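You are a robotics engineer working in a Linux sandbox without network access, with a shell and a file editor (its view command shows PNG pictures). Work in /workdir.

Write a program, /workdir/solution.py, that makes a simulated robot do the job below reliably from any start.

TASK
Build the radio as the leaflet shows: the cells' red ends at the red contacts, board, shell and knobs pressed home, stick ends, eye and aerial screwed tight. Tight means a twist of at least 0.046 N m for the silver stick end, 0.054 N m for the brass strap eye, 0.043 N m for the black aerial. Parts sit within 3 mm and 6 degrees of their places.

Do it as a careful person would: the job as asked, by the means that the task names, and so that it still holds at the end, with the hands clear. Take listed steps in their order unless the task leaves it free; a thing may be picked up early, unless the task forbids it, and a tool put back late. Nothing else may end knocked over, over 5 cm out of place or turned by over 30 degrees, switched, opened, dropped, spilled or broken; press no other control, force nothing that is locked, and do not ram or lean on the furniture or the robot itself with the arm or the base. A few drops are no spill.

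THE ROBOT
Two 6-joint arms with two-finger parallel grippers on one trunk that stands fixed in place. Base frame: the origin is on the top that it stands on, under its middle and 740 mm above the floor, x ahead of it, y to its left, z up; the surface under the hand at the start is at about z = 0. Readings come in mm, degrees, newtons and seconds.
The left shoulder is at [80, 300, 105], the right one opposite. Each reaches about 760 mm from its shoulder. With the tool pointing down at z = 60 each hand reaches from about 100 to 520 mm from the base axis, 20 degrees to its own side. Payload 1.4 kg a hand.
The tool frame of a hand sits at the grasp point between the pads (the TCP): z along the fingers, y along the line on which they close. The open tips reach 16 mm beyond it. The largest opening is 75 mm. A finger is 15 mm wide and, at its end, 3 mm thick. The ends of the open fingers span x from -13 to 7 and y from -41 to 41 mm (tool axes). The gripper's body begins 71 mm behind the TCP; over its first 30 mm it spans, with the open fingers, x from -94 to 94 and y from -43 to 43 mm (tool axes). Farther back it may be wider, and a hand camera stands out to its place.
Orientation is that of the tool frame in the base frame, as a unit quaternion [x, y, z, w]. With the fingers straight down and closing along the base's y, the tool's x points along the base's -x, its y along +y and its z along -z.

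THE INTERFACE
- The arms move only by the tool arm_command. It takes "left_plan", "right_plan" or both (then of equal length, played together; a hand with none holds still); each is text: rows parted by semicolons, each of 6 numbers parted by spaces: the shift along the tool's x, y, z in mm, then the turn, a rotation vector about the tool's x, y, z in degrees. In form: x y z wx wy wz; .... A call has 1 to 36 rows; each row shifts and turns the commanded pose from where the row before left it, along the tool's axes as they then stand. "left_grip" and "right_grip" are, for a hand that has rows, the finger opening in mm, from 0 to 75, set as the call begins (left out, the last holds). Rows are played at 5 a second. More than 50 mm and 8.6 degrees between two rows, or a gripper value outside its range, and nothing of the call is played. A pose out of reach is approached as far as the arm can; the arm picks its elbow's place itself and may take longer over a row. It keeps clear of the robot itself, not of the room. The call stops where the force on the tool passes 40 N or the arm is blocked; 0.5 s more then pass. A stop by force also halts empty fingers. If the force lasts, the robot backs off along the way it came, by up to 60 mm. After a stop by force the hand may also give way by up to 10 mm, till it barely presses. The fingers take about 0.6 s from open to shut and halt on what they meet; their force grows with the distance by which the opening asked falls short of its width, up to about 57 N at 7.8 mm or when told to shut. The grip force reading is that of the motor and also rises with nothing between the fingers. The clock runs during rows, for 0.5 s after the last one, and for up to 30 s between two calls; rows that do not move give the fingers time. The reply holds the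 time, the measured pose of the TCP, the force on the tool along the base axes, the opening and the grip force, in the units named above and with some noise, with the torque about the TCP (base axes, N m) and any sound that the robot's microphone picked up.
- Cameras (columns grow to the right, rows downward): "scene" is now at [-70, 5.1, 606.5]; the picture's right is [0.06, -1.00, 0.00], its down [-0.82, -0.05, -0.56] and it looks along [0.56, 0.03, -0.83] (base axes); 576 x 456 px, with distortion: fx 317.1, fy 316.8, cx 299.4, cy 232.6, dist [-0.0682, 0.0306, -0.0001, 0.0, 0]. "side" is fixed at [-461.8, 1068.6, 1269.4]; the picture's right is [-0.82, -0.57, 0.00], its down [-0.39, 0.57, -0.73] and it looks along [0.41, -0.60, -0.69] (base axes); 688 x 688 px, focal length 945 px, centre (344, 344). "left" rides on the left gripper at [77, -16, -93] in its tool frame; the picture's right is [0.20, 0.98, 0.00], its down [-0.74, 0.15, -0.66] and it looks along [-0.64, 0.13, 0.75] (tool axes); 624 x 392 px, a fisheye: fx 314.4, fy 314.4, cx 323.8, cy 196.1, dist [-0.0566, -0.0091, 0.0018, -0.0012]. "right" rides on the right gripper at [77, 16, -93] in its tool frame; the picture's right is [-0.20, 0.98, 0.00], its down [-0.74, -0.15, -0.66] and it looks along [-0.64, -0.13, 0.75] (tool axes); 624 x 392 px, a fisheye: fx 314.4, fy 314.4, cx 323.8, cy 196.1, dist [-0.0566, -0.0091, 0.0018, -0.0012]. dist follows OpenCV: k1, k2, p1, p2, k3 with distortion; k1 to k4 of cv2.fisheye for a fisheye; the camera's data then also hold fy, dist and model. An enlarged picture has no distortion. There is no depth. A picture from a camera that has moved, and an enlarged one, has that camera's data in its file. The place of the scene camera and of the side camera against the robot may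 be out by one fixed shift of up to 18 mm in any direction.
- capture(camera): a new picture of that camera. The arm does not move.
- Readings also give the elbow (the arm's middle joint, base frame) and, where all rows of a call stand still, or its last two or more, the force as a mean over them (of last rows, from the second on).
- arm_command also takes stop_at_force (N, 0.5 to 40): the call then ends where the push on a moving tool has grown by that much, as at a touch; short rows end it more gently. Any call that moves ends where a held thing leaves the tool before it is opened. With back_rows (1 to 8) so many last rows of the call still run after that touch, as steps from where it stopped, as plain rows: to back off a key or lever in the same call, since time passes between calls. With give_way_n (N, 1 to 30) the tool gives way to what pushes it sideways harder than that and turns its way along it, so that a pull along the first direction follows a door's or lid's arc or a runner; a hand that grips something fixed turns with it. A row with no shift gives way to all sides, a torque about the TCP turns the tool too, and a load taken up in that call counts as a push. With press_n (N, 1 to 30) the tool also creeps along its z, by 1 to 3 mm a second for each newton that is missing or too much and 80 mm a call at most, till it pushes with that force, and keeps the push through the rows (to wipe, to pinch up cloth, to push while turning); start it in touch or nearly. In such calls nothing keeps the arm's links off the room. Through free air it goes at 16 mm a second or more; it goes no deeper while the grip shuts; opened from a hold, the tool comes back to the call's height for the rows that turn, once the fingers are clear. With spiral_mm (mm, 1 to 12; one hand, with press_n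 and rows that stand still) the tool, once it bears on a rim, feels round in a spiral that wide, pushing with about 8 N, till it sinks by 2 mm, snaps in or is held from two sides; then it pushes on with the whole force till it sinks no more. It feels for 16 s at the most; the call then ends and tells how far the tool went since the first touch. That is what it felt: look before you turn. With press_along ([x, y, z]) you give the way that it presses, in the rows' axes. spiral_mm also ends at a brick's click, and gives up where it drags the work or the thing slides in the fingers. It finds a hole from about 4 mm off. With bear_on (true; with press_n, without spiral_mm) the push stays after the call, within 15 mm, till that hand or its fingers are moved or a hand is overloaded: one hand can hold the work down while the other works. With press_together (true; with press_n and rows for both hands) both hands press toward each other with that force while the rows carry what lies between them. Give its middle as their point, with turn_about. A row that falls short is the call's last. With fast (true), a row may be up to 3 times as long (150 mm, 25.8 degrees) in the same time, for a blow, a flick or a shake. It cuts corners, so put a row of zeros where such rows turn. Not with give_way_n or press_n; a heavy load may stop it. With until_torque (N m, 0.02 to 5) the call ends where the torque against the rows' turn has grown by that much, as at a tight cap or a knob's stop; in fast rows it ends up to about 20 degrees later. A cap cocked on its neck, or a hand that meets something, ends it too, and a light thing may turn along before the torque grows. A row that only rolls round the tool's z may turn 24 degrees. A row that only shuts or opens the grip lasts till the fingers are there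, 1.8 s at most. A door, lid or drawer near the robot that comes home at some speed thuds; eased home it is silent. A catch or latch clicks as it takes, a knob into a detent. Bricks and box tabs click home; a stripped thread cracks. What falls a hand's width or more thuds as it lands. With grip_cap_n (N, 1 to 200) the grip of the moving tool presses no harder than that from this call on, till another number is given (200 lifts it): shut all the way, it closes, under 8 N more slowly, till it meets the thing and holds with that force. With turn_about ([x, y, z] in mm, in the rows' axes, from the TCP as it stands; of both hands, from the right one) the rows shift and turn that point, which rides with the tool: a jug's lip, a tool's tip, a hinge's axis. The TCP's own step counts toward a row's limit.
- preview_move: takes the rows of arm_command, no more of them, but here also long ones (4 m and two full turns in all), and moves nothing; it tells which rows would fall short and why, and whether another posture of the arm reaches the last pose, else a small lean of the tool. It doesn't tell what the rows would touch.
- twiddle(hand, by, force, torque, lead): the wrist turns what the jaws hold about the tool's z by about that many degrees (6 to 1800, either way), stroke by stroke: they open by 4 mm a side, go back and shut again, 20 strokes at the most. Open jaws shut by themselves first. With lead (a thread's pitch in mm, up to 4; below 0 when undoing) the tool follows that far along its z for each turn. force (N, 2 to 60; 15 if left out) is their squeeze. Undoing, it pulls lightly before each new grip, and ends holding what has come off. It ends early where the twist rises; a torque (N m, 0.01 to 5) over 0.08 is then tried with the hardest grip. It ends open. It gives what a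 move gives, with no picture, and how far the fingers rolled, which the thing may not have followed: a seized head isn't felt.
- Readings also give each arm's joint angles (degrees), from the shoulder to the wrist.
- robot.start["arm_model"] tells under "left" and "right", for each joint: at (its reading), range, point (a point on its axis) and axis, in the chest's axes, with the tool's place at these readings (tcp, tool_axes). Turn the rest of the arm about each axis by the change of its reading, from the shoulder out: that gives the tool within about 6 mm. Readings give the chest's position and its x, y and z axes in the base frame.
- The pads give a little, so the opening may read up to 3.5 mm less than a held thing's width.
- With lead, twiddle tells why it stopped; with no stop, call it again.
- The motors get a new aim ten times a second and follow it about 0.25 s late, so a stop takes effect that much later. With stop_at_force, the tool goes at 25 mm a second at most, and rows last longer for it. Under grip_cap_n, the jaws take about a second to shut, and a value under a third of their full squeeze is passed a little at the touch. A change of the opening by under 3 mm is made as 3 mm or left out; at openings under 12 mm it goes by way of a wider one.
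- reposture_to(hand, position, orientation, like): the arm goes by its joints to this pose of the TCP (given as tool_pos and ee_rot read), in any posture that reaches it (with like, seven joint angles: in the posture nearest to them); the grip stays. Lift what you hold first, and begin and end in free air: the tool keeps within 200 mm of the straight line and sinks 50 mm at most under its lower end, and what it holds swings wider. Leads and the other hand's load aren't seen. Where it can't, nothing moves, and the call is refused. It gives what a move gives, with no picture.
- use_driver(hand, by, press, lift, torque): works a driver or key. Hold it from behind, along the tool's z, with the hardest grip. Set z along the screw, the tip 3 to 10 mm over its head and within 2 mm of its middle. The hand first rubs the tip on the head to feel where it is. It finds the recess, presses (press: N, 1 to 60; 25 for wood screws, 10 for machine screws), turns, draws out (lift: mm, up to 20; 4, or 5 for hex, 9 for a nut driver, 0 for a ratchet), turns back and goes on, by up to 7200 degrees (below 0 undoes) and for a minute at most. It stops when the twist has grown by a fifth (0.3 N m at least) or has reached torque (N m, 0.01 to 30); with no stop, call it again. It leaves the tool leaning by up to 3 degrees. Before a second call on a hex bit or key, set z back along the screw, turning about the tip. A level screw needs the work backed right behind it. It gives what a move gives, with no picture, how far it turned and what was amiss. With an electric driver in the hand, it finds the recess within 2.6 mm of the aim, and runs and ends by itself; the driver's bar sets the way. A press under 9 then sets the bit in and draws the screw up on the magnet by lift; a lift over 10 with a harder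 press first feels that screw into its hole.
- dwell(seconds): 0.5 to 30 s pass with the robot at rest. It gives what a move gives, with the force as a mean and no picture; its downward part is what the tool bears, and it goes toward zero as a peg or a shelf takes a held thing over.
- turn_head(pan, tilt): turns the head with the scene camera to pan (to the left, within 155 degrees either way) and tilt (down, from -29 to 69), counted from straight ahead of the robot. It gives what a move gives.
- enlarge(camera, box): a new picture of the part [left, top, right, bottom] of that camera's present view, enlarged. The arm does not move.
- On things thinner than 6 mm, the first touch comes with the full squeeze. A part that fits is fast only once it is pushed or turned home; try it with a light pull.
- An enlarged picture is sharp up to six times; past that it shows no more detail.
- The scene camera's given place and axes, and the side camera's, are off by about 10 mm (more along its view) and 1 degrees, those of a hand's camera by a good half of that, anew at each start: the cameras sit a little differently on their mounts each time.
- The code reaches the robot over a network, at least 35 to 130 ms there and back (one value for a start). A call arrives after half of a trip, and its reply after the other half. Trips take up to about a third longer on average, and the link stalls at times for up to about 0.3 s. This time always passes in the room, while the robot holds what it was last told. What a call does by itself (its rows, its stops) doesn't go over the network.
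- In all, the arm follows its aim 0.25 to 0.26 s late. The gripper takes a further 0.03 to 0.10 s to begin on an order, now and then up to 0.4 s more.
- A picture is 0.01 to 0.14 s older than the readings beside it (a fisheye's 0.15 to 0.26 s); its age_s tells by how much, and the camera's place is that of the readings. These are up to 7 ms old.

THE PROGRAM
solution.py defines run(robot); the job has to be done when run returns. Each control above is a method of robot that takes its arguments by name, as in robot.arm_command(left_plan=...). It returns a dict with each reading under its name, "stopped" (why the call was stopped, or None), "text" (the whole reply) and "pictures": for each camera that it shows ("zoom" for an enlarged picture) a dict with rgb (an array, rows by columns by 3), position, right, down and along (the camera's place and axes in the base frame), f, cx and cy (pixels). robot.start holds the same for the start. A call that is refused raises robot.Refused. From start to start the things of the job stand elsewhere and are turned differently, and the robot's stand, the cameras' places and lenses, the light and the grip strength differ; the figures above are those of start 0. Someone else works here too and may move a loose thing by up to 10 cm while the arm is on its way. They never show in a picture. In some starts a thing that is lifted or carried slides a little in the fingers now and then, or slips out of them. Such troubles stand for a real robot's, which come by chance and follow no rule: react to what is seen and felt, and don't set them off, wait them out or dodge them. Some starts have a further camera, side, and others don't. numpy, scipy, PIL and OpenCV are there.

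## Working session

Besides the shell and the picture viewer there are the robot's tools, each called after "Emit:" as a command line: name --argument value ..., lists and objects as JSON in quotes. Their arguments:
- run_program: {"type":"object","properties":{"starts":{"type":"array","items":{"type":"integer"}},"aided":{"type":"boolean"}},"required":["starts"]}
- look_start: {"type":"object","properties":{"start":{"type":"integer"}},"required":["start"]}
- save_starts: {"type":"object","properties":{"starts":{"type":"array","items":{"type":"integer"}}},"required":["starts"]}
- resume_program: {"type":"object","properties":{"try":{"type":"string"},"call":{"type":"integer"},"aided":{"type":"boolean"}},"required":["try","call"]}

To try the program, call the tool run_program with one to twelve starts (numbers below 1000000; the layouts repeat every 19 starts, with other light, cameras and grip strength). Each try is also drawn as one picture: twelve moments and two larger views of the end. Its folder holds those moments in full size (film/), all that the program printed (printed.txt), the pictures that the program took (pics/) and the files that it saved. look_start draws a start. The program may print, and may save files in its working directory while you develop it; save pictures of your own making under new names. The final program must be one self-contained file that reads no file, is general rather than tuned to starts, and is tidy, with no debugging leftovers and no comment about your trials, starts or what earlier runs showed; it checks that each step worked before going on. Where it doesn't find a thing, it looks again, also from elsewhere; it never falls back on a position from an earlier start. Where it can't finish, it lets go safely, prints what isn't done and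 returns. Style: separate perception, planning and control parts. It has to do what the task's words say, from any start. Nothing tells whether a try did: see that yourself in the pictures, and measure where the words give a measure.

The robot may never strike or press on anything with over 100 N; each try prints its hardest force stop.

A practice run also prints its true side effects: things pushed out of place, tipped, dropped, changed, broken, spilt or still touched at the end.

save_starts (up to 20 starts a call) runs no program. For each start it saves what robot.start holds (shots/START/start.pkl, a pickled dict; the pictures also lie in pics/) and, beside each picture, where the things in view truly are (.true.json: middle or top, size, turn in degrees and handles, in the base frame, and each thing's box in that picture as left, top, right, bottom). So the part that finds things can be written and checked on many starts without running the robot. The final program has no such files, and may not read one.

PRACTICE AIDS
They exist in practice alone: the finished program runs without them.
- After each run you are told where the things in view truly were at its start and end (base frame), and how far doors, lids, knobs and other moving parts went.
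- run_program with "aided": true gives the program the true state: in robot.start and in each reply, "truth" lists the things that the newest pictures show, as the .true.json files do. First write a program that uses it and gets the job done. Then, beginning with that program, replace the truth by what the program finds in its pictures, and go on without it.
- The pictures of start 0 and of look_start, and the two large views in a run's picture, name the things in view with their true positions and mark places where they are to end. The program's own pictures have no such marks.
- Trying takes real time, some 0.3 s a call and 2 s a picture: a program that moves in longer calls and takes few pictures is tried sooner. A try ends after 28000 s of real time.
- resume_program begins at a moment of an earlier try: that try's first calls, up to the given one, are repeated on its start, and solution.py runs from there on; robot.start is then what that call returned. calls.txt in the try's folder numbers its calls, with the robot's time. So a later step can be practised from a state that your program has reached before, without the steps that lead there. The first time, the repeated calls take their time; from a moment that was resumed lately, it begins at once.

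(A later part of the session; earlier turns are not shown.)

```bash
cd /workdir; cat src/m_rig.py src/o_job.py
```

```text
# ======================================================================
# Control: moves and pictures
# ======================================================================

FINE_JOINTS = [0, 1, 3, 5]  # turn, shoulder, wrist pitch and roll move the tool across, down, outward and round
STICTION = 0.35             # a joint cannot be made to move the tool by less than this
SLACK = 0.15                # the turning joint lags behind its reading by up to so many degrees, either way


def plan_text(rows):
    return '; '.join(' '.join(f'{value:.3f}' for value in row) for row in rows)


def rows_along(start, path, pace, easing):
    """Rows from the start through a dense path of poses, each at most pace mm long, and ever shorter if easing."""
    rows, last = [], start
    for T, following in zip(path, [*path[1:], None]):
        step = None if following is None else step_between(last, following)
        longest = min(pace, 1 + 0.4 * norm(path[-1][:3, 3] - last[:3, 3])) if easing else pace
        if step is None or norm(step[:3]) > longest or norm(step[3:]) > 8.3:
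            for U in straight(last, T, 45)[1:] if norm(step_between(last, T)[3:]) > 8.5 else [T]:
                rows.append(step_between(last, U))
                last = U
    return rows


def zoom_box(lens, camera, point, radius):
    """The part of a camera's plain picture that holds a ball around a point."""
    centre = apply(inverse(camera), point)
    pixel, half = lens.pixels(centre)[0], radius * lens.focal[0] / norm(centre)
    pixel = np.clip(pixel, half / 2, lens.size - half / 2)
    return [int(v) for v in np.r_[np.maximum(pixel - half, 0), np.minimum(pixel + half, lens.size)]]


class Rig:
    """The robot, with its latest readings and what is known of its errors."""

    def __init__(self, robot):
        self.robot, self.readings = robot, robot.start
        self.heard = ''  # the sounds since this was last cleared
        pictures = robot.start['pictures']
        self.hands = {arm: Hand(self, arm, Lens(pictures[arm.side])) for arm in (Arm('left'), Arm('right'))}
        self.calibration = Calibration({arm: inverse(hand.read_pose) @ camera_pose(pictures[arm.side])
                                        for arm, hand in self.hands.items()})
        self.scene_lens, self.scene_camera = Lens(pictures['scene']), camera_pose(pictures['scene'])

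    def call(self, control, **arguments):
        try:
            reply = getattr(self.robot, control)(**arguments)
        except self.robot.Refused as refusal:
            raise Setback(f'{control} was refused: {refusal}') from refusal
        if 'left_tool_pos' in reply:
            self.readings = reply
            for hand in self.hands.values():
                hand.follow_slack()
        self.heard += ' '.join(line for line in reply['text'].splitlines() if 'heard' in line)
        return reply

    @property
    def snapped(self):
        return 'snap' in self.heard or 'click' in self.heard

    def scene_picture(self, point, radius):
        box = zoom_box(self.scene_lens, self.scene_camera, point, radius)
        arms = [(arm.shape(hand.joints), np.eye(4), 0.0) for arm, hand in self.hands.items()]
        return Picture(self.call('enlarge', camera='scene', box=box)['pictures']['zoom'], self.scene_camera, arms)

    def turn_head(self, pan, tilt):
        self.call('turn_head', pan=pan, tilt=tilt)
        self.scene_camera = camera_pose(self.call('capture', camera='scene')['pictures']['scene'])


class Hand:
    """One arm with its gripper and camera. All poses given to it are true ones, not readings."""

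    def __init__(self, rig, arm, lens):
        self.rig, self.arm, self.lens = rig, arm, lens
        self.ideal = Arm(arm.side)  # the arm as the robot's readings have it
        self.parked = False
        self.slack, self.last_turn = 0.0, self.ideal.backward(self.read_pose)[0]

    def reading(self, name):
        return self.rig.readings[f'{self.arm.side}_{name}']

    @property
    def read_pose(self):
        return pose(self.reading('tool_pos'), Rotation.from_quat(self.reading('ee_rot')).as_matrix())

    def follow_slack(self):
        turn_now = self.ideal.backward(self.read_pose)[0]
        self.slack, self.last_turn = np.clip(self.slack + turn_now - self.last_turn, -SLACK, SLACK), turn_now

    def read_joints(self, read_pose):
        return self.ideal.backward(read_pose) - self.slack * np.eye(6)[0]

    @property
    def joints(self):
        read = self.read_joints(self.read_pose)
        return read + self.arm.sag(read)

    @property
    def T(self):
        return self.arm.forward(self.joints)

    @property
    def width(self):
        return self.reading('width')

    def picture(self, point, radius):
        """An enlarged picture of a ball around a point; it also notes the joint readings and the tool's pose."""
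        calibration = self.rig.calibration
        box = zoom_box(self.lens, self.T @ calibration.mount(self.arm), point, radius)
        data = self.rig.call('enlarge', camera=self.arm.side, box=box)['pictures']['zoom']
        read = self.read_joints(camera_pose(data) @ inverse(calibration.stated_mounts[self.arm]))
        tool = self.arm.forward(read + self.arm.sag(read))
        picture = Picture(data, tool @ calibration.mount(self.arm), [(finger_shape(round(2 * self.width) / 2), tool, -0.4)])
        picture.read, picture.tool = read, tool
        return picture

    def commands(self, postures):
        """The poses to ask for, so that the arm comes to these postures."""
        return self.ideal.forward(postures - self.arm.sag(postures) + self.slack * np.eye(6)[0])

    def rows(self, stretches, pace, easing=False):
        """Rows along stretches of postures, with a halt after each."""
        rows, last = [], self.read_pose
        for postures in stretches:
            if not np.isfinite(postures).all():
                raise Setback('a pose is out of reach')
            path = self.commands(postures)
            rows += rows_along(last, path, pace, easing) + [np.zeros(6)]
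            last = path[-1]
        return rows

    def play(self, rows, opening=None, **options):
        self.parked = False
        if opening is not None:
            options[f'{self.arm.side}_grip'] = float(np.clip(opening, 0, 75))
        for first in range(0, len(rows), 36):
            reply = self.rig.call('arm_command', **{f'{self.arm.side}_plan': plan_text(rows[first:first + 36])}, **options)
            if reply['stopped'] or 'out of reach' in reply['text']:
                break
        return reply

    def follow(self, stretches, opening=None, pace=42.0):
        """A move through free air."""
        reply = self.play(self.rows(stretches, pace) + [np.zeros(6)], opening)
        miss = step_between(self.T, self.arm.forward(stretches[-1][-1]))
        if reply['stopped'] or norm(miss[:3]) > 15 or norm(miss[3:]) > 6:
            raise Setback(f'the {self.arm.side} arm stopped short: {reply["stopped"] or "out of reach"}')

    def line_to(self, T):
        return [self.arm.backward(straight(self.T, T, 0.5))]

    def go_straight(self, T, opening=None, pace=15.0):
        self.follow(self.line_to(T), opening, pace)

    def ease_to(self, T, opening=None):
        """Goes straight to T, slowly over the last millimetres. True if it met something."""
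        return bool(self.play(self.rows(self.line_to(T), 5, easing=True), opening, stop_at_force=15)['stopped'])

    def fine_moves(self, point, shift, spin=0.0):
        """Splits a small shift of a point of the tool, and a spin about the upright, among the fine joints.

        Returns each joint's share in mm, or in degrees for the roll, and the posture's change for a unit of each.
        """
        levers = self.arm.levers(self.joints, point)[FINE_JOINTS][:, [0, 1, 2, 5]]
        sizes = np.r_[norm(levers[:3, :3]), 1]
        shares = np.linalg.lstsq((levers / sizes[:, None]).T, np.r_[shift, spin], rcond=0.1)[0]
        return shares, np.eye(6)[FINE_JOINTS] / sizes[:, None]

    def creep(self, point, shares):
        """Makes these fine moves, urging each joint on until its friction has let it follow."""
        start, way, urged = self.T, np.sign(shares) * (np.abs(shares) > STICTION), np.zeros(4)
        for _ in range(12):
            moved = self.T @ inverse(start)
            done, units = self.fine_moves(point, apply(moved, point) - point, heading(moved[:, 0]))
            left = (shares - done) * way
            way *= (left > STICTION) & (urged - done * way < 9)
            if not way.any():
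                return
            steps = np.abs(way) * np.clip(left, 0.5, 3)
            change = (way * steps) @ units
            change[0] += abs(way[0]) * (way[0] * SLACK - self.slack) / 2
            urged += steps
            if self.play([step_between(*self.commands(self.joints + [0 * change, change])), np.zeros(6)])['stopped']:
                return

    def creep_to(self, T):
        point = self.T[:3, 3]
        self.creep(point, self.fine_moves(point, T[:3, 3] - point)[0] * (1, 1, 1, 0))

    def feel_along(self, postures, force):
        """Goes slowly through these postures until the tool is pushed back with this force. True if it met something."""
        path = [self.read_pose, *self.commands(postures)]
        if not np.isfinite(path).all():
            raise Setback('a pose is out of reach')
        rows = [step_between(A, B) for A, B in itertools.pairwise(path)]
        return bool(self.play(rows + [np.zeros(6)], stop_at_force=force)['stopped'])

    def feel_to(self, T, force):
        return self.feel_along(self.arm.backward(straight(self.T, T, 2.0)[1:]), force)

    def pushing(self, force):
        """The options of a move that pushes straight down with this force."""
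        return {'press_n': force, 'press_along': [float(v) for v in -self.T[2, :3]]}

    def press(self, force, seconds, **options):
        """Pushes straight down, from a touch or nearly."""
        return self.play([np.zeros(6)] * round(5 * seconds), **self.pushing(force), **options)

    def rub(self, force, radius):
        """Pushes straight down while the upright tool goes round a small circle."""
        points = radius * np.vstack([0 * X, X / 2, circle(12), X, X / 2, 0 * X])
        self.play([np.r_[step, 0, 0, 0] for step in np.diff(points, axis=0)], **self.pushing(force))

    def twist(self, postures, torque, **options):
        """Turns through these postures until it takes this torque. Returns the angle, and whether the torque came."""
        before = self.T
        rows = [step_between(A, B) for A, B in itertools.pairwise(self.commands(postures[::4]))]
        stopped = self.play(rows, until_torque=torque, **options)['stopped']
        return (heading(before[:, 1]) - heading(self.T[:, 1]) + 60) % 360 - 60, 'torque' in (stopped or '')

    def ease_off(self):
        """Takes back a push, so that the hand stays where it is when the fingers open."""
        self.press(1.5, 1.2)

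    def grip(self, opening, **options):
        return self.play([np.zeros(6)], opening, **options)


# ======================================================================
# The job
# ======================================================================

PATIENCE = 10  # so many setbacks are borne in one step


def open_steps(bench):
    """The (kind, seat) pairs that are not done yet, in the leaflet's order."""
    done = {(part.kind, part.seat) for part in bench.parts if part.fast} if bench else set()
    return [(kind, seat) for kind in LEAFLET_ORDER for seat in range(len(kind.seats)) if (kind, seat) not in done]


def get_ready(builder):
    for attempts_left in (2, 1, 0):
        try:
            builder.park_both()
            builder.find_bench()
            for arm in builder.rig.hands:
                builder.calibrate(arm)
            return builder.survey()
        except Exception:
            if not attempts_left:
                raise


def build_in(builder, kind, seat):
    """Brings a part to this seat, by way of the table where it has to be taken anew, or else makes it fast there."""
    seated = [part for part in builder.bench.parts if part.seat is not None]
    for part in seated:
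        if (part.kind, part.seat) == (kind, seat):
            return builder.finish(part)
    part = builder.choose(kind, seat)
    if kind is FRONT and norm((part.T - builder.bench.radio)[:2, 3]) > 100:
        for inner in seated:
            if inner.kind.fastening == 'set':
                builder.check(inner)
    for _ in range(6):
        leg = builder.line_up(part, seat)
        builder.take(part, leg)
        if leg.last:
            builder.insert(seat, leg.put)
            return builder.fasten(seat)
        builder.set_down(seat, leg.put)
    raise Setback(f'the {kind.name} does not come to lie so that it can be built in')


def build(builder):
    setbacks, troubled = collections.Counter(), False
    while steps := open_steps(builder.bench):
        try:
            if troubled:
                builder.recover(steps[0][1])
            troubled = False
            build_in(builder, *steps[0])
        except Exception:
            setbacks[steps[0]] += 1
            if setbacks[steps[0]] > PATIENCE:
                raise
            troubled = True


def run(robot):
    builder = Builder(robot)
    try:
        get_ready(builder)
        build(builder)
    except Exception as trouble:
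        print(f'Giving up: {trouble}.')
    for _ in range(3):
            builder.stand_clear()
    left = [kind.name for kind, _ in open_steps(builder.bench)]
    print(f'Not built in: {", ".join(left)}.' if left else 'The radio is built.')
```

```bash
cd /workdir; sed -n 1,300p src/n_skills.py
```

```text
# ======================================================================
# Control: skills
# ======================================================================

GRIP_FORCE = 45.0
SCREW_GRIP = 60.0
TIGHT = 2.5       # a thread is tightened to so many times the twist that is asked
POISE = 2.7       # a load is aimed from this height over the mouth of its guides
SHUNNED = 8.0     # the price put on a pose of the tool that has failed
SEEN = 0.33       # the least score at which a part counts as seen
GLIMPSED = 0.18   # under this score, what is between the fingers is not the part as it was expected


@dataclass
class Load:
    """A part in a hand."""
    part: Part
    hand: Hand
    T: np.ndarray  # its pose in the tool's frame
    width: float   # the opening that the fingers read on it
    planned: Grasp
    score: float = 0.0  # of its last sighting

    @property
    def grasp(self):
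        """The grasp as it has turned out."""
        T = nearest_twin(self.part.kind.spins, self.T, inverse(self.planned.T))
        return replace(self.planned, T=inverse(T))

    @property
    def has_shifted(self):
        change = step_between(self.planned.T, self.grasp.T)
        return norm(change[:3]) > 3 or norm(change[3:]) > 5


class Builder:
    def __init__(self, robot):
        self.rig = Rig(robot)
        self.bench = None
        self.load = None
        self.prices = []

    @contextlib.contextmanager
    def shunning(self, arm, tool):
        """Puts a price on a pose of the tool if what is tried with it fails."""
        try:
            yield
        except Setback:
            self.prices.append((arm, tool, SHUNNED))
            raise

    # ---- getting about

    def park(self, hand):
        """Folds the arm back, out of the way of the other and of the scene camera."""
        if hand.parked:
            return
        swing = 0 if hand.arm.side == 'right' else -20
        ready, folded = np.array([swing, -5, 95, 62, 90, 0.0]), np.array([swing, -35, 95, 45, 90, 100.0])
        stretches = [between(hand.joints, ready)]
        if self.bench:
            stretches = self.route(hand, hand.arm.forward(ready), hand.width)
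        hand.follow(stretches[:-1] + [np.vstack([stretches[-1], between(ready, folded)])])
        hand.parked = True

    def park_both(self):
        for hand in self.rig.hands.values():
            self.park(hand)

    def call_out(self, arm):
        """The hand of this arm, with the other one parked."""
        for other in self.rig.hands:
            if other is not arm:
                self.park(self.rig.hands[other])
        return self.rig.hands[arm]

    def route(self, hand, goal, opening):
        load = None
        if self.load:
            shape = self.load.part.kind.shape
            load = apply(self.load.T, np.vstack([shape.edges[::len(shape.edges) // 80 + 1, :3], shape.corners()[::4]]))
        stretches = plan_route(hand.arm, hand.T, goal, self.bench.heights(), opening, load)
        if stretches is None:
            raise Setback('there is no clear way')
        return stretches

    def travel(self, hand, goal, opening=None):
        hand.follow(self.route(hand, goal, hand.width if opening is None else opening), opening)

    # ---- getting to know the bench and the arms

    def overviews(self, radio):
        """Pictures of all the table around the radio, from the scene camera."""
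        return [self.rig.scene_picture((x, radio[1, 3] + y, MAT_TOP), 150) for x in (150, 310, 470) for y in range(-440, 441, 220)]

    def find_back_shell(self):
        rig = self.rig
        for head in (None, (15, 55), (-15, 55), (0, 45)):
            if head:
                rig.turn_head(*head)
            eye, along = rig.scene_camera[:3, 3], rig.scene_camera[:3, 2]
            guess = pose(eye + along * (MAT_TOP - eye[2]) / along[2], rot_z(-90))
            fit = find_radio(rig.scene_picture(guess[:3, 3], 380), guess, 240, range(-24, 25, 6), 1.5)
            fit = find_radio(rig.scene_picture(fit.T[:3, 3], 150), fit.T, 15, (-2, 0, 2), 1.5)
            if fit.support > 0.5:
                return fit.T
        raise Setback('the back shell is not in sight')

    def find_bench(self):
        """Finds the back shell, the mat and the leaflet, and sets the scene camera's pose right by them."""
        rig, seen = self.rig, self.find_back_shell()
        radio = rig.calibration.rough_radio = pose(np.r_[seen[:2, 3], MAT_TOP], rot_z(heading(seen[:, 0])))
        rig.scene_camera = radio @ inverse(seen) @ rig.scene_camera
        pictures = self.overviews(radio)
        fit = fit_shape(pictures, Shape(3.0).add(MAT).add(BACK), radio, belief(radio, 5, 1),
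                        [picture.hiders for picture in pictures], (8, 4, 2))
        rig.scene_camera = radio @ inverse(fit.T) @ rig.scene_camera
        self.bench = Bench(list(rig.hands), radio)
        guess = radio @ LEAFLET_PLACE @ pose(20 * Y)
        fit = find_leaflet(rig.scene_picture(apply(guess, (0, 80, 125)), 420), guess)
        if fit.support > 0.3:
            self.bench.leaflet = LEAFLET_STAND, fit.T

    def calibrate(self, arm, views=7):
        """Learns the errors of an arm by looking at the back shell from several postures."""
        hand, calibration, heights = self.call_out(arm), self.rig.calibration, self.bench.heights()
        postures = viewing_postures(arm, calibration.mount(arm), calibration.radio[:3, 3], (210, 430), heights)
        slopes = calibration.slopes(arm, postures)
        hand.follow([between(hand.joints, np.array([10, -5, 95, 62, 90, 0.0]))])
        self.sight_fingers(hand)
        good = 0
        for _ in range(min(3 * views, len(postures))):
            worth = calibration.doubt(slopes) - np.abs(postures - hand.joints).max(axis=1) / 150
            k = worth.argmax()
            stretches = plan_route(arm, hand.T, arm.forward(postures[k]), heights, 75)
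            postures, slopes = np.delete(postures, k, 0), np.delete(slopes, k, 0)
            if stretches is None:
                continue
            hand.follow(stretches)
            picture = hand.picture(calibration.radio[:3, 3], 135 if good else 170)
            fit = find_radio(picture, calibration.radio, 45 if good < 3 else 15, (-5, -2.5, 0, 2.5, 5), 3 if good < 3 else 1)
            if fit.support > 0.55:
                calibration.add_view(arm, picture.read, picture.T, fit)
                good += 1
            if good == views:
                change = calibration.radio @ inverse(self.bench.radio)
                self.rig.scene_camera = change @ self.rig.scene_camera
                self.bench.radio, self.bench.leaflet = calibration.radio, (self.bench.leaflet[0], change @ self.bench.leaflet[1])
                return
        raise Setback(f'the {arm.side} hand cannot make out the back shell')

    def sight_fingers(self, hand):
        calibration, pictures, openings = self.rig.calibration, [], []
        for opening in (24, 75):
            hand.grip(opening)
            hand.play([np.zeros(6)])
            picture = hand.picture(apply(hand.T, (-5, 0, -10)), 30 + opening / 2)
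            picture.T = calibration.stated_mounts[hand.arm]
            pictures.append(picture)
            openings.append(round(2 * hand.width) / 2)
        for fit in find_fingers(pictures, openings):
            if fit.support > 0.5:
                calibration.add_view(hand.arm, None, pictures[0].T, fit)

    # ---- finding the parts

    def survey(self):
        """Makes sure of the loose parts with the scene camera, and looks for those whose places are unknown."""
        self.park_both()
        self.bench.confirm(self.rig.scene_picture)
        if self.bench.lost():
            self.bench.search(self.rig.scene_picture, self.overviews(self.bench.radio))
            self.hunt()

    def peer_at(self, point):
        """Brings the nearer hand to where its camera sees a point. Returns that hand."""
        for arm in sorted(self.rig.hands, key=lambda arm: norm(arm.base - point)):
            postures = viewing_postures(arm, self.rig.calibration.mount(arm), point, (190, 380), self.bench.heights())
            if len(postures):
                hand = self.call_out(arm)
                self.travel(hand, arm.forward(postures[norm(postures - hand.joints).argmin()]), 75)
                return hand
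        raise Setback('no hand can look there')

    def hunt(self):
        """Looks all over the table with the hands' cameras until no part is missing."""
        bench = self.bench
        spots = [(x, bench.radio[1, 3] + y, MAT_TOP) for y in (0, 200, 400, -200, -400) for x in (160, 400)]
        for spot in [*bench.last_seen, *np.array(spots)]:
            if not bench.lost():
                return
            with contextlib.suppress(Setback):
                hand = self.peer_at(spot)
                bench.search(hand.picture, [hand.picture(spot, 170)])
        bench.misses.clear()

    def choose(self, kind, seat):
        """The loose part of this kind that is easiest to get to the seat."""
        if not self.bench.loose(kind):
            self.survey()
        parts = self.bench.loose(kind)
        if not parts:
            raise Setback(f'no {kind.name} is in sight')
        if len(parts) == 1:
            return parts[0]
        legs = [plan_leg(part, self.bench.seat_pose(kind, seat), self.bench, self.prices) for part in parts]
        return parts[np.argmin([leg.cost if leg else np.inf for leg in legs])]

    # ---- taking a part

    def look_at(self, hand, part, reach=12.0):
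        kind, centre = part.kind, apply(part.T, part.kind.middle)
        picture = hand.picture(centre, kind.radius + reach + 8)
        hiders = self.bench.hiders(picture, centre, kind.radius, part)
        sighting = fit_resting(picture, kind, part.T, self.bench.ground(kind), hiders)
        if sighting.score < 0.65 or not part.sure:
            sighting.score += 0.04 * part.sure
            sighting = best_of([sighting, self.bench.sight(picture, part, centre, reach)])
        if sighting.score < SEEN:
            sighting = self.bench.sight(hand.picture(centre, kind.radius + 45), part, centre, 35)
            if sighting.score < FOUND or not self.bench.has_room(kind, sighting.T, part):
                self.bench.miss(part)
                raise Setback(f'the {kind.name} is not where it was')
        part.T, part.sure = sighting.T, True

    def line_up(self, part, seat, aside=False):
        """Brings a hand over the part, looking and planning until both agree. Returns the leg to make."""
        staying = []
        for looks in range(8):
            leg = plan_leg(part, self.bench.seat_pose(part.kind, seat), self.bench, self.prices + staying, aside)
            if leg is None:
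                self.make_way(part, aside)
                continue
            hand, hover = self.call_out(leg.arm), drawn_back(leg.take, HOVER)
            miss = step_between(hand.T, hover)
            if staying and norm(miss[:3]) < 7 and norm(miss[3:]) < 9:
                return leg
            with self.shunning(leg.arm, leg.take):
                self.travel(hand, hover, min(75, leg.grasp.width + 24))
            self.look_at(hand, part)
            staying = [(leg.arm, leg.take, -3.0 - 2 * looks)]
        raise Setback(f'the hand does not come to rest over the {part.kind.name}')

    def make_way(self, part, is_obstacle):
        """Has a closer look at a part that no hand can get at, or else moves a neighbour away from it."""
        centre = apply(part.T, part.kind.middle)
        if not part.sure:
            return self.look_at(self.peer_at(centre), part)
        obstacle = None if is_obstacle else obstacle_to(part, self.bench, self.prices)
        if obstacle is None:
            part.sure = False
            raise Setback(f'no hand can get the {part.kind.name} to its seat')
        self.bench.reserved.append(centre)
        leg = self.line_up(obstacle, 0, aside=True)
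        self.take(obstacle, leg)
        self.set_down(0, leg.put)

    def close_on(self, part, hand, grasp, goal):
        """Shuts the fingers on a part that lies between them, and makes sure that it is the part."""
        hand.creep_to(goal)
        hand.grip(0, grip_cap_n=GRIP_FORCE)
        if grasp.width - 4.5 < hand.width < grasp.width + 0.5:
            centred = stepped(goal, step_between(goal, hand.T) * (1, 0, 1, 0, 1, 0))
            self.load = Load(part, hand, inverse(centred) @ part.T, hand.width, grasp)
            self.look_at_load(tolerances=(5, 5, 0.4))
        if not self.load or self.load.score < GLIMPSED:
            self.load, part.sure = None, False
            hand.grip(grasp.width + 2 * grasp.gap)
            raise Setback(f'the fingers did not close on the {part.kind.name}')
        part.T = None

    def take(self, part, leg):
        hand, grasp, goal = self.rig.hands[leg.arm], leg.grasp, leg.take
        with self.shunning(leg.arm, goal):
            hand.go_straight(drawn_back(goal, 30), grasp.width + 2 * grasp.gap)
            if grasp.gap < TAKE_GAP:
                hand.ease_to(drawn_back(goal, 15))
                hand.creep_to(drawn_back(goal, 15))
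            if hand.ease_to(drawn_back(goal, 1)):
                raise Setback(f'something is in the way of the {part.kind.name}')
            self.close_on(part, hand, grasp, goal)
            for _ in range(2 * leg.last):
                if abs(step_between(grasp.T, self.load.grasp.T)[0]) > max(2.2, 0.12 * grasp.width):
                    self.let_go(grasp.gap)
                    self.close_on(part, hand, grasp, nearest_twin(part.kind.spins, part.T, hand.T @ inverse(grasp.T)) @ grasp.T)
            hand.go_straight(shifted(hand.T, LIFT * Z))

    def feel_load(self):
        """Forgets the load if the fingers have shut past it."""
        load = self.load
        if load and load.hand.width < load.width - 3:
            self.load, self.bench.last_seen = None, [np.r_[load.hand.T[:2, 3], MAT_TOP]]
            raise Setback(f'the {load.part.kind.name} has slipped out')

    def look_at_load(self, radius=0.0, tolerances=(0.4, 0.4, 2)):
        """Measures how the part lies in the fingers. Returns the picture."""
        self.feel_load()
        load, kind = self.load, self.load.part.kind
```

```bash
cd /workdir; sed -n 300,600p src/n_skills.py
```

```text
        load, kind = self.load, self.load.part.kind
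        picture = load.hand.picture(apply(load.hand.T @ load.T, kind.middle), max(kind.radius + 8, radius))
        sighting = fit_held(picture, kind, picture.tool @ load.T, tolerances)
        load.score = sighting.score
        if sighting.score > SEEN:
            load.T = inverse(picture.tool) @ sighting.T
        return picture

    def let_go(self, gap=RELEASE_GAP):
        load, self.load = self.load, None
        load.part.T = load.hand.T @ load.T
        load.hand.grip(load.planned.width + 2 * gap)

    def back_off(self, hand):
        """Draws the open hand back from a part, as far as the arm reaches."""
        postures = hand.line_to(drawn_back(hand.T, HOVER))[0]
        hand.follow([postures[:max(1, np.argmin(np.r_[joint_margin(postures) > 1, False]))]], pace=15)

    # ---- putting it down

    def set_down(self, seat, put=None):
        """Sets the load on the table, with the tool at this pose if the load is still held as planned."""
        load = self.load
        hand, part = load.hand, load.part
        for _ in range(3):
            if put is None or load.has_shifted:
                load.planned = load.grasp
                put = plan_put(part.kind, hand.T @ load.T, hand.arm, load.grasp, self.bench.seat_pose(part.kind, seat),
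                               self.bench, self.prices)
            with self.shunning(hand.arm, put):
                self.travel(hand, shifted(put, LIFT * Z))
            self.look_at_load()
            if not load.has_shifted:
                break
        points = underside(part.kind.shape, put @ load.T)
        drop = (points[:, 2] - self.bench.heights().floor(points)).min()
        hand.go_straight(shifted(put, (8 - drop) * Z))
        hand.ease_to(shifted(put, -drop * Z))
        self.let_go()
        part.T = come_to_rest(part.kind, part.T, self.bench.ground(part.kind))
        self.back_off(hand)

    # ---- getting it into its guides

    def sight_radio(self, picture, point, without=None):
        """The radio's pose as this picture shows it around a point."""
        bench, hiders = self.bench, list(picture.hiders)
        if self.load:
            hiders.append((self.load.part.kind.shape, picture.tool @ self.load.T, -0.3))
        if without:
            hiders.append((without.kind.shape, without.T, -0.3))
        shape = Shape(1.5).add(BACK)
        for part in bench.placed(without):
            if part.seat is not None:
                shape.add(part.kind.shape, inverse(bench.radio) @ part.T)
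        anchor = pose(apply(inverse(bench.radio), point))
        T = bench.radio @ anchor
        fit = fit_shape([picture], Shape(1.2).add(shape, inverse(anchor)), T, belief(T, (1.5, 1.5, 0.7), 0.25, 0.8),
                        [hiders], (3, 1.5, 0.8))
        return fit.T @ inverse(anchor) if fit.support > 0.4 and fit.length > 60 else bench.radio

    def sight_load(self, seat):
        """Looks at the load and the radio. Returns the load's pose and the nearest one that it would have on its seat."""
        load, kind = self.load, self.load.part.kind
        radio = self.sight_radio(self.look_at_load(55), self.bench.seat_pose(kind, seat)[:3, 3])
        actual = load.hand.T @ load.T
        return actual, nearest_twin(kind.spins, radio @ kind.seats[seat], actual)

    def carry_over(self, seat, put=None):
        """Carries the load to over its seat; put is the tool's pose there, if the load is still held as planned."""
        load = self.load
        arm, kind, home = load.hand.arm, load.part.kind, self.bench.seat_pose(load.part.kind, seat)
        if put is None or load.has_shifted:
            load.planned = load.grasp
            staying = [(arm, shifted(load.hand.T, (home - load.hand.T @ load.T)[2, 3] * Z), -3.0)]
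            access = Access([arm], kind, [home], self.bench.heights(), 'seat', self.prices + staying, [load.grasp])
            if access.costs.min() == np.inf:
                raise Setback(f'the {kind.name} has shifted too far in the fingers')
            put = access.tools[0, 0, 0]
        with self.shunning(arm, put):
            self.travel(load.hand, shifted(put, (kind.entry + kind.skirt + LIFT) * Z))

    def aim(self, seat, offset):
        """Brings the load, by sight, to just over the mouth of its guides, or this far off it. Returns that mouth."""
        load = self.load
        hand, kind = load.hand, load.part.kind
        for looks in range(16):
            actual, home = self.sight_load(seat)
            mouth = shifted(home, offset + kind.entry * Z)
            askew = turn_vector(mouth[:3, :3] @ actual[:3, :3].T)
            spin = askew[2] * (abs(askew[2]) > 0.3 + 15 / kind.radius + 0.03 * looks)
            shares = hand.fine_moves(actual[:3, 3], (mouth - actual)[:3, 3], spin)[0] - (0, POISE, 0, 0)
            shares[1] *= abs(shares[1]) > 1.2
            if load.has_shifted:
                self.carry_over(seat)
            elif norm(shares[:3]) > 4.5 or norm(askew[:2]) > 1.5 + 0.1 * looks or abs(spin) > 3:
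                height = max(POISE + 1.5, (actual - mouth)[2, 3] - LIFT)
                if hand.ease_to(shifted(mouth, height * Z) @ inverse(load.T)):
                    hand.go_straight(shifted(hand.T, 8 * Z))
            elif spin or np.abs(shares[:3]).max() > 0.35 + 0.05 * looks:
                hand.creep(actual[:3, 3], shares)
            else:
                return mouth
        raise Setback(f'the {kind.name} does not come to rest over its seat')

    def enter(self, mouth, forces):
        """Lowers the load until it is in, or has withstood each of these pushes.

        At first the shoulder alone moves, which keeps the load on its line.
        """
        hand, kind = self.load.hand, self.load.part.kind
        point = (hand.T @ self.load.T)[:3, 3]
        shares, units = hand.fine_moves(point, mouth[:3, 3] - point)
        first = hand.joints + np.arange(1.2, shares[1] + 4.5, 1.2)[:, None] * units[1]
        inside = shifted(mouth, (kind.stop - kind.entry) * Z) @ inverse(self.load.T)
        goal = shifted(inside, -(0.5 if kind.spare else 3) * Z)
        path = np.vstack([first, hand.arm.backward(straight(hand.arm.forward(first[-1]), goal, 1.5)[1:])])
        for force in forces:
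            if hand.T[2, 3] > inside[2, 3] + 1 + 0.1 * kind.entry and not self.rig.snapped:
                hand.feel_along(path[~(hand.arm.forward(path)[:, 2, 3] > hand.T[2, 3] - 0.5)], force)

    def insert(self, seat, put):
        """Carries the load to its seat and gets it into its guides, trying afresh wherever it is caught."""
        load = self.load
        hand, kind = load.hand, load.part.kind
        self.carry_over(seat, put)
        self.rig.heard, catches = '', []
        for _ in range(8):
            ray = (hand.T @ load.T - hand.T @ self.rig.calibration.mount(hand.arm))[:3, 3]
            self.enter(self.aim(seat, next_aim(catches, ray)), kind.pushes)
            actual, home = self.sight_load(seat)
            miss = apply(actual, kind.middle) - apply(home, kind.middle)
            raised = np.cross(Z, turn_vector(actual[:3, :3] @ home[:3, :3].T))
            height = miss[2] + 0.4 * max(norm(raised) - 1.5, 0)
            if self.rig.snapped or height < (kind.entry + kind.stop) / 2 and norm(miss[:2]) < 5:
                return
            catches.append((miss - kind.entry * Z, raised))
            lift = max(kind.entry + POISE - miss[2], 2.5) + kind.radius * np.radians(norm(raised))
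            if lift < 5:
                hand.creep(actual[:3, 3], np.array([0, -lift, 0, 0]))
            else:
                hand.go_straight(shifted(hand.T, (lift + 2) * Z))
        self.prices.append((hand.arm, home @ inverse(load.T), SHUNNED))
        raise Setback(f'the {kind.name} does not go into its guides')

    # ---- making it fast

    def press_home(self, hand):
        """Pushes ever harder until a snap is heard. True if it was."""
        for force in (10, 16, 23, 30, 30):
            if not self.rig.snapped:
                hand.press(force, 1.2)
        hand.ease_off()
        return self.rig.snapped

    def push_down(self, part):
        """Presses a part home with the shut fingertips."""
        top = apply(part.T, part.kind.crown)
        arm, tool = plan_push({arm: hand.joints for arm, hand in self.rig.hands.items()}, top, self.bench.heights())
        hand = self.call_out(arm)
        self.travel(hand, shifted(tool, (part.kind.stop + LIFT) * Z), 0)
        hand.ease_to(shifted(tool, (part.kind.stop + 8) * Z))
        self.rig.heard = ''
        hand.feel_to(shifted(tool, -2 * Z), 6)
        part.fast = self.press_home(hand)
        for radius in (3.5, 5.5):
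            if part.kind is FRONT and not part.fast:
                hand.rub(8, radius)
                part.fast = self.press_home(hand)
        self.back_off(hand)
        if not part.fast:
            self.check(part, hand, tolerance=1.2)

    def start_thread(self):
        """Gives the load its first turn on the thread, under a light push."""
        hand, part = self.load.hand, self.load.part
        axis = (hand.T @ self.load.T)[:3, 3]
        postures, here = circling(hand.arm, hand.T, axis, self.bench.heights(), self.load.planned.width)
        if len(postures) - here < 50 and here > 4:
            hand.twist(postures[here::-1], 2 * TIGHT * part.kind.torque)
            here = 0
        part.turned, _ = hand.twist(postures[here:], TIGHT * part.kind.torque, **hand.pushing(4))
        hand.ease_off()

    def stroke_for(self, arm, part, axis):
        """The postures through which an arm can turn a part that is on its thread at this axis."""
        T = pose(np.r_[axis[:2], part.T[2, 3]])
        return screwing_stroke(arm, part.kind, T, self.bench.heights(part))

    def tighten(self, hand, part, stroke):
        """Screws a part on, stroke by stroke, until its twist has twice in a row risen over what is asked."""
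        kind, width, stops = part.kind, part.kind.holds[0].width, 0
        if len(stroke) < 10:
            raise Setback(f'there is no room to turn the {kind.name}')
        while stops < (2 if part.turned > 0.85 * THREAD_TURN else 4):
            here = np.abs(stroke[:, 5] - hand.joints[5]).argmin()
            hand.play(hand.rows([stroke[here::-1]], 42), width + 2 * TAKE_GAP)
            hand.grip(0, grip_cap_n=SCREW_GRIP)
            found = width - 4.5 < hand.width < width + 1.5
            turned, tight = hand.twist(stroke, TIGHT * kind.torque) if found else (0, False)
            hand.grip(width + 2 * TAKE_GAP)
            part.turned += max(turned, 5)
            stops = stops + 1 if tight and turned < 25 else int(tight)
            if not found or part.turned > 2.5 * THREAD_TURN:
                part.loosen()
                raise Setback(f'the {kind.name} is not on its thread')
        part.fast = True
        self.back_off(hand)

    def fasten(self, seat):
        """Lets go of the inserted load, and makes it fast as far as the hand that brought it can."""
        hand, part, kind = self.load.hand, self.load.part, self.load.part.kind
        if kind.fastening == 'screw':
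            self.start_thread()
        elif kind.fastening == 'press' and not kind.spare:
            self.press_home(hand)
        self.let_go()
        axis = part.T[:3, 3]
        part.T, part.seat = self.bench.seat_pose(kind, seat), seat
        if kind.fastening == 'screw':
            return self.tighten(hand, part, self.stroke_for(hand.arm, part, axis))
        part.fast = self.rig.snapped and kind.fastening == 'press'
        self.back_off(hand)
        if kind.fastening == 'set':
            self.check(part, hand)

    def finish(self, part):
        """Makes a part fast that already stands on its seat."""
        if part.kind.fastening == 'press':
            return self.push_down(part)
        if part.kind.fastening == 'set':
            return self.check(part)
        arm = max(self.rig.hands, key=lambda arm: len(self.stroke_for(arm, part, part.T[:3, 3])))
        hand, stroke = self.call_out(arm), self.stroke_for(arm, part, part.T[:3, 3])
        if len(stroke):
            start = arm.forward(stroke[len(stroke) // 2])
            self.travel(hand, drawn_back(start, LIFT), part.kind.holds[0].width + 2 * TAKE_GAP)
            hand.ease_to(start)
        self.tighten(hand, part, stroke)

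    # ---- checking and mending

    def sight_seated(self, view, part):
        """The step by which a part is off its seat in a picture that view takes, and the support for it."""
        kind, centre = part.kind, apply(part.T, part.kind.middle)
        picture = view(centre, max(kind.radius + 8, 50))
        hiders = self.bench.hiders(picture, centre, kind.radius, without=part)
        T = self.sight_radio(picture, part.T[:3, 3], part) @ inverse(self.bench.radio) @ part.T
        fit = fit_shape([picture], kind.shape, T, belief(T, (0.3, 0.3, 4), 1.5, 1), [hiders], (5, 2.5, 1))
        return np.r_[(fit.T - T)[:3, 3], angle_between(fit.T[:3, 2], T[:3, 2])], fit.support

    def check(self, part, hand=None, tolerance=2.6):
        """Looks whether a part sits on its seat, from up to three sides; if not, it counts as loose again."""
        def views():
            if hand:
                yield hand.picture
            self.park_both()
            yield self.rig.scene_picture
            yield self.peer_at(part.T[:3, 3]).picture

        for view in views():
            off, support = self.sight_seated(view, part)
            if support > 0.5 and abs(off[2]) < tolerance and off[3] < 4:
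                part.fast = True
                return
        part.loosen()
        raise Setback(f'the {part.kind.name} is not on its seat')

    def recover(self, seat):
        """Gets the hands empty and clear after a setback, and looks the table over."""
        if self.load:
            hand = self.load.hand
            hand.grip(0, grip_cap_n=GRIP_FORCE)
            self.feel_load()
            if hand.T[2, 3] < 90:
                hand.follow([rising(hand.arm, hand.T, hand.T[2, 3] + LIFT)], pace=15)
            self.look_at_load()
            self.set_down(seat)
        for hand in self.rig.hands.values():
            if not hand.parked and hand.T[2, 3] < 90:
                hand.grip(hand.width + 2 * RELEASE_GAP)
                self.back_off(hand)
        self.survey()

    def stand_clear(self):
        """Lowers a load until it rests, lets go of it, and folds the arms back."""
        if self.load:
            hand = self.load.hand
            hand.feel_to(shifted(hand.T, (MAT_TOP - hand.T[2, 3]) * Z), 6)
            self.let_go()
            self.back_off(hand)
        self.park_both()
```

```bash
cd /workdir; cat dev/tr.sh; W=200 dev/tr.sh 025_start98 560 665 | head -70
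```

```text
#!/bin/bash
# tr.sh RUNDIR FROM TO [all]
awk -v a=$2 -v b=$3 '{n=substr($0,2,4)+0} n>=a && n<=b' runs/$1/trace.txt | sed -E 's/ ?\|? ?stops so far: [0-9]+, the hardest at [0-9]+ N//; s/\(the readings are from after the stop\); the commanded pose is now the measured one//g; s/\| stopped in row.*//' | grep -v "\] *park$" | { if [ -z "$4" ]; then grep -v " \. . arm_com [0-9]*  \[[^]]*\] F \[[^]]*\] w [0-9.]* [-0-9.]* *$" | grep -v "{'[a-z]*_grip': [0-9.]*} \[[^]]*\] F \[[^]]*\] w [0-9.]* [-0-9.]* *$"; else cat; fi; } | sed 's/np.float64//; s/array//; s/  */ /g' | cut -c1-${W:-230}
[ 562 806.7] held front shell 0.68 moved [-0.01 -0.01 0.01] [-0.04 -0.02 -0. ] vs truth [-0.4 1. 0.5]
[ 562 806.7] radio seen off by [-0.83 1.2 0.14] [-0.02 -0. -0.4 ] 
[ 562 806.7] MISS front shell [ 1.95 -0.82 8.95] [0.01 0.14 0.22]
[ 565 809.4] held front shell 0.68 moved [ 0.03 0.02 -0.06] [-0.05 0.01 0.03] vs truth [-1.2 1.3 0. ]
[ 565 809.4] radio seen off by [ 0.06 0.92 -0.04] [ 0.02 -0.05 0.32] 
[ 565 809.4] MISS front shell [ 0.01 -1.11 9.41] [ 0.39 0.57 -0.65]
[ 568 812.0] held front shell 0.68 moved [-0.02 -0.02 0.05] [ 0.01 0.01 -0.02] vs truth [-0.4 0.7 0.5]
[ 568 812.0] radio seen off by [-0.83 1.03 0.15] [ 0.01 0.02 -0.32] 
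[ 568 812.0] MISS front shell [ 1.95 -0.78 9.17] [0.01 0.2 0.47]
[ 573 816.7] held front shell 0.69 moved [0.02 0.01 0.03] [-0.05 0.04 0.01] vs truth [-0.7 0.2 1.1]
[ 573 816.7] radio seen off by [ 0.16 0.65 -0.11] [ 0. -0.01 0.35] 
[ 573 816.7] MISS front shell [-1.44 0.13 8.38] [ 0.4 0.75 -0.29]
[ 576 819.3] held front shell 0.68 moved [-0.03 -0.02 -0. ] [ 0.06 -0.02 -0.02] vs truth [-0.8 0.9 0.5]
[ 576 819.3] radio seen off by [-0.63 1.32 -0.02] [-0.04 0.03 -0.56] 
[ 576 819.3] MISS front shell [ 1.2 -1.04 9.06] [0.11 0.23 0.86]
[ 578 820.9] held front shell 0.69 moved [ 0.01 0.01 -0. ] [-0.01 -0. 0.01] vs truth [-0.1 0.3 0.3]
[ 578 820.9] radio seen off by [1.23 0.31 0.09] [ 0.01 -0.05 0.61] 
[ 578 820.9] MISS front shell [-1.01 0.45 8.33] [ 0.23 0.39 -1.1 ]
[ 583 825.6] held front shell 0.68 moved [-0.03 -0.03 0.04] [ 0.02 0.01 -0.03] vs truth [-0.5 1. 0.1]
[ 583 825.6] radio seen off by [-0.76 1.79 -0.04] [ 0. 0.11 -0.58] 
[ 583 825.6] MISS front shell [ 2. -1.43 8.45] [-0.28 0.26 1.49]
[ 587 829.3] held front shell 0.69 moved [ 0.04 0.05 -0.03] [-0.01 -0.02 0.04] vs truth [-0.4 1.6 0.4]
[ 587 829.3] radio seen off by [0.59 0.53 0.23] [ 0.05 -0.05 0.72] 
[ 587 829.3] MISS front shell [-0.48 0.65 8.53] [ 0.28 0.82 -1.18]
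[ 591 833.0] held front shell 0.67 moved [-0.04 -0.04 0.03] [ 0.02 0.01 -0.04] vs truth [-0.7 1.4 1. ]
[ 591 833.0] radio seen off by [-0.16 1.45 0.29] [ 0.03 0.01 -0.11] 
[ 591 833.0] MISS front shell [ 1.08 -0.91 9.16] [-0.26 0.35 1.24]
[ 594 835.5] held front shell 0.69 moved [ 0.05 0.05 -0.04] [-0.03 -0.02 0.04] vs truth [-0.8 1. 0.4]
[ 594 835.5] radio seen off by [0.94 0.38 0.35] [ 0.13 -0.12 0.73] 
[ 594 835.5] MISS front shell [-0.34 0.14 8.32] [ 0.17 0.91 -1.15]
[ 599 840.2] held front shell 0.68 moved [-0.04 -0.05 0.03] [ 0.02 0.02 -0.03] vs truth [-0.1 0.5 0.3]
[ 599 840.2] radio seen off by [-0.24 1.52 0.02] [-0.01 0.11 -0.54] 
[ 599 840.2] MISS front shell [ 1.45 -1.57 8.68] [-0.19 0.17 1.46]
[ 603 843.9] held front shell 0.68 moved [ 0.05 0.05 -0.06] [-0.02 -0.02 0.04] vs truth [-1.4 0.7 0.7]
[ 603 843.9] radio seen off by [0.24 0.43 0.74] [ 0.14 -0.14 0.69] 
[ 603 843.9] MISS front shell [ 0.03 -0.57 8.11] [ 0.28 0.85 -1.49]
[ 606 846.5] held front shell 0.67 moved [-0.06 -0.07 0.06] [ 0.01 0.03 -0.06] vs truth [-1.1 0.2 0.4]
[ 606 846.5] radio seen off by [0.68 0. 0.24] [ 0.03 -0.04 0.38] 
[ 606 846.5] MISS front shell [-0.36 0.53 8.58] [0.12 0.54 0.58]
[ 611 851.2] held front shell 0.68 moved [ 0.01 0. -0.01] [-0.01 0. 0.01] vs truth [-0.6 0.5 0.2]
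[ 611 851.2] radio seen off by [-0.24 0.13 0.14] [ 0.01 0. -0.31] 
[ 611 851.2] MISS front shell [ 1.07 -0.58 8.33] [-0.23 0.36 1.32]
[ 616 856.6] SETBACK aim the front shell does not come to rest over its seat
[ 616 856.6] SETBACK insert the front shell does not come to rest over its seat
[ 616 856.6] FAILED front shell the front shell does not come to rest over its seat
[ 616 856.6] recover 0
[ 617 857.5] . l arm_com 1 {'grip_cap_n': 45.0, 'left_grip': 0.0} [212.2 189.65 64.26] F [0.4, 0.7, -1.9] w 36.5 44.9 
[ 619 859.1] held front shell 0.66 moved [ 0.04 -0.02 -0.13] [-0.12 0.03 0.04] vs truth [-0.8 1.8 1. ]
[ 619 859.1] set_down 0
[ 621 864.9] held front shell 0.57 moved [ 0.02 -0. 0.19] [ 0.14 0.1 -0.01] vs truth [-1.2 -0.9 0.9]
[ 623 868.2] . l arm_com 5 {'stop_at_force': 15} [361.3 404.89 43.98] F [0.6, -0.3, 1.6] w 36.5 44.8 
[ 627 873.7] survey
[ 635 879.0] STEP front shell 0
[ 635 879.0] check cell
[ 636 879.0] radio seen off by [ 0.03 0.17 -0.52] [-0.04 0.2 0.04] 
[ 636 879.0] seated cell [-0.08 -0.07 -1.29 0.8 ] 0.84 seat vs truth [ 1. -0.2 0.5]
[ 636 879.0] check cell
[ 637 879.0] radio seen off by [ 0.33 0.18 -0.93] [ 0.07 -0.14 0.03] 
[ 637 879.0] seated cell [-0.49 0.76 -0.36 0.63] 0.84 seat vs truth [ 0. -1.2 0.5]
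[ 637 879.0] check radio module
[ 638 879.0] radio seen off by [-0.46 -0.11 0.58] [ 0.02 -0.15 -0.02] 
[ 638 879.0] seated radio module [ 0.18 -0.05 0.35 0.34] 0.84 seat vs truth [ 0. 0. -0.4]
[ 638 879.0] check display
[ 639 879.0] radio seen off by [ 0.78 0.53 -1.81] [ 0.01 -0.06 0.04] 
[ 639 879.0] seated display [ 0.13 -0.25 0.69 1.15] 0.89 seat vs truth [ 0. 0. -0.1]
[ 639 879.0] check red gimbal
[ 640 879.0] radio seen off by [ 0.1 0.3 -0.49] [-0.01 0.24 0.06] 
[ 640 879.0] seated red gimbal [ 0.08 0.07 -0.5 0.14] 0.79 seat vs truth [ 0. -0. -0.4]
[ 640 879.0] check blue gimbal
[ 641 879.0] radio seen off by [-0.17 0.1 -0.08] [-0. -0.11 0.13] 
```

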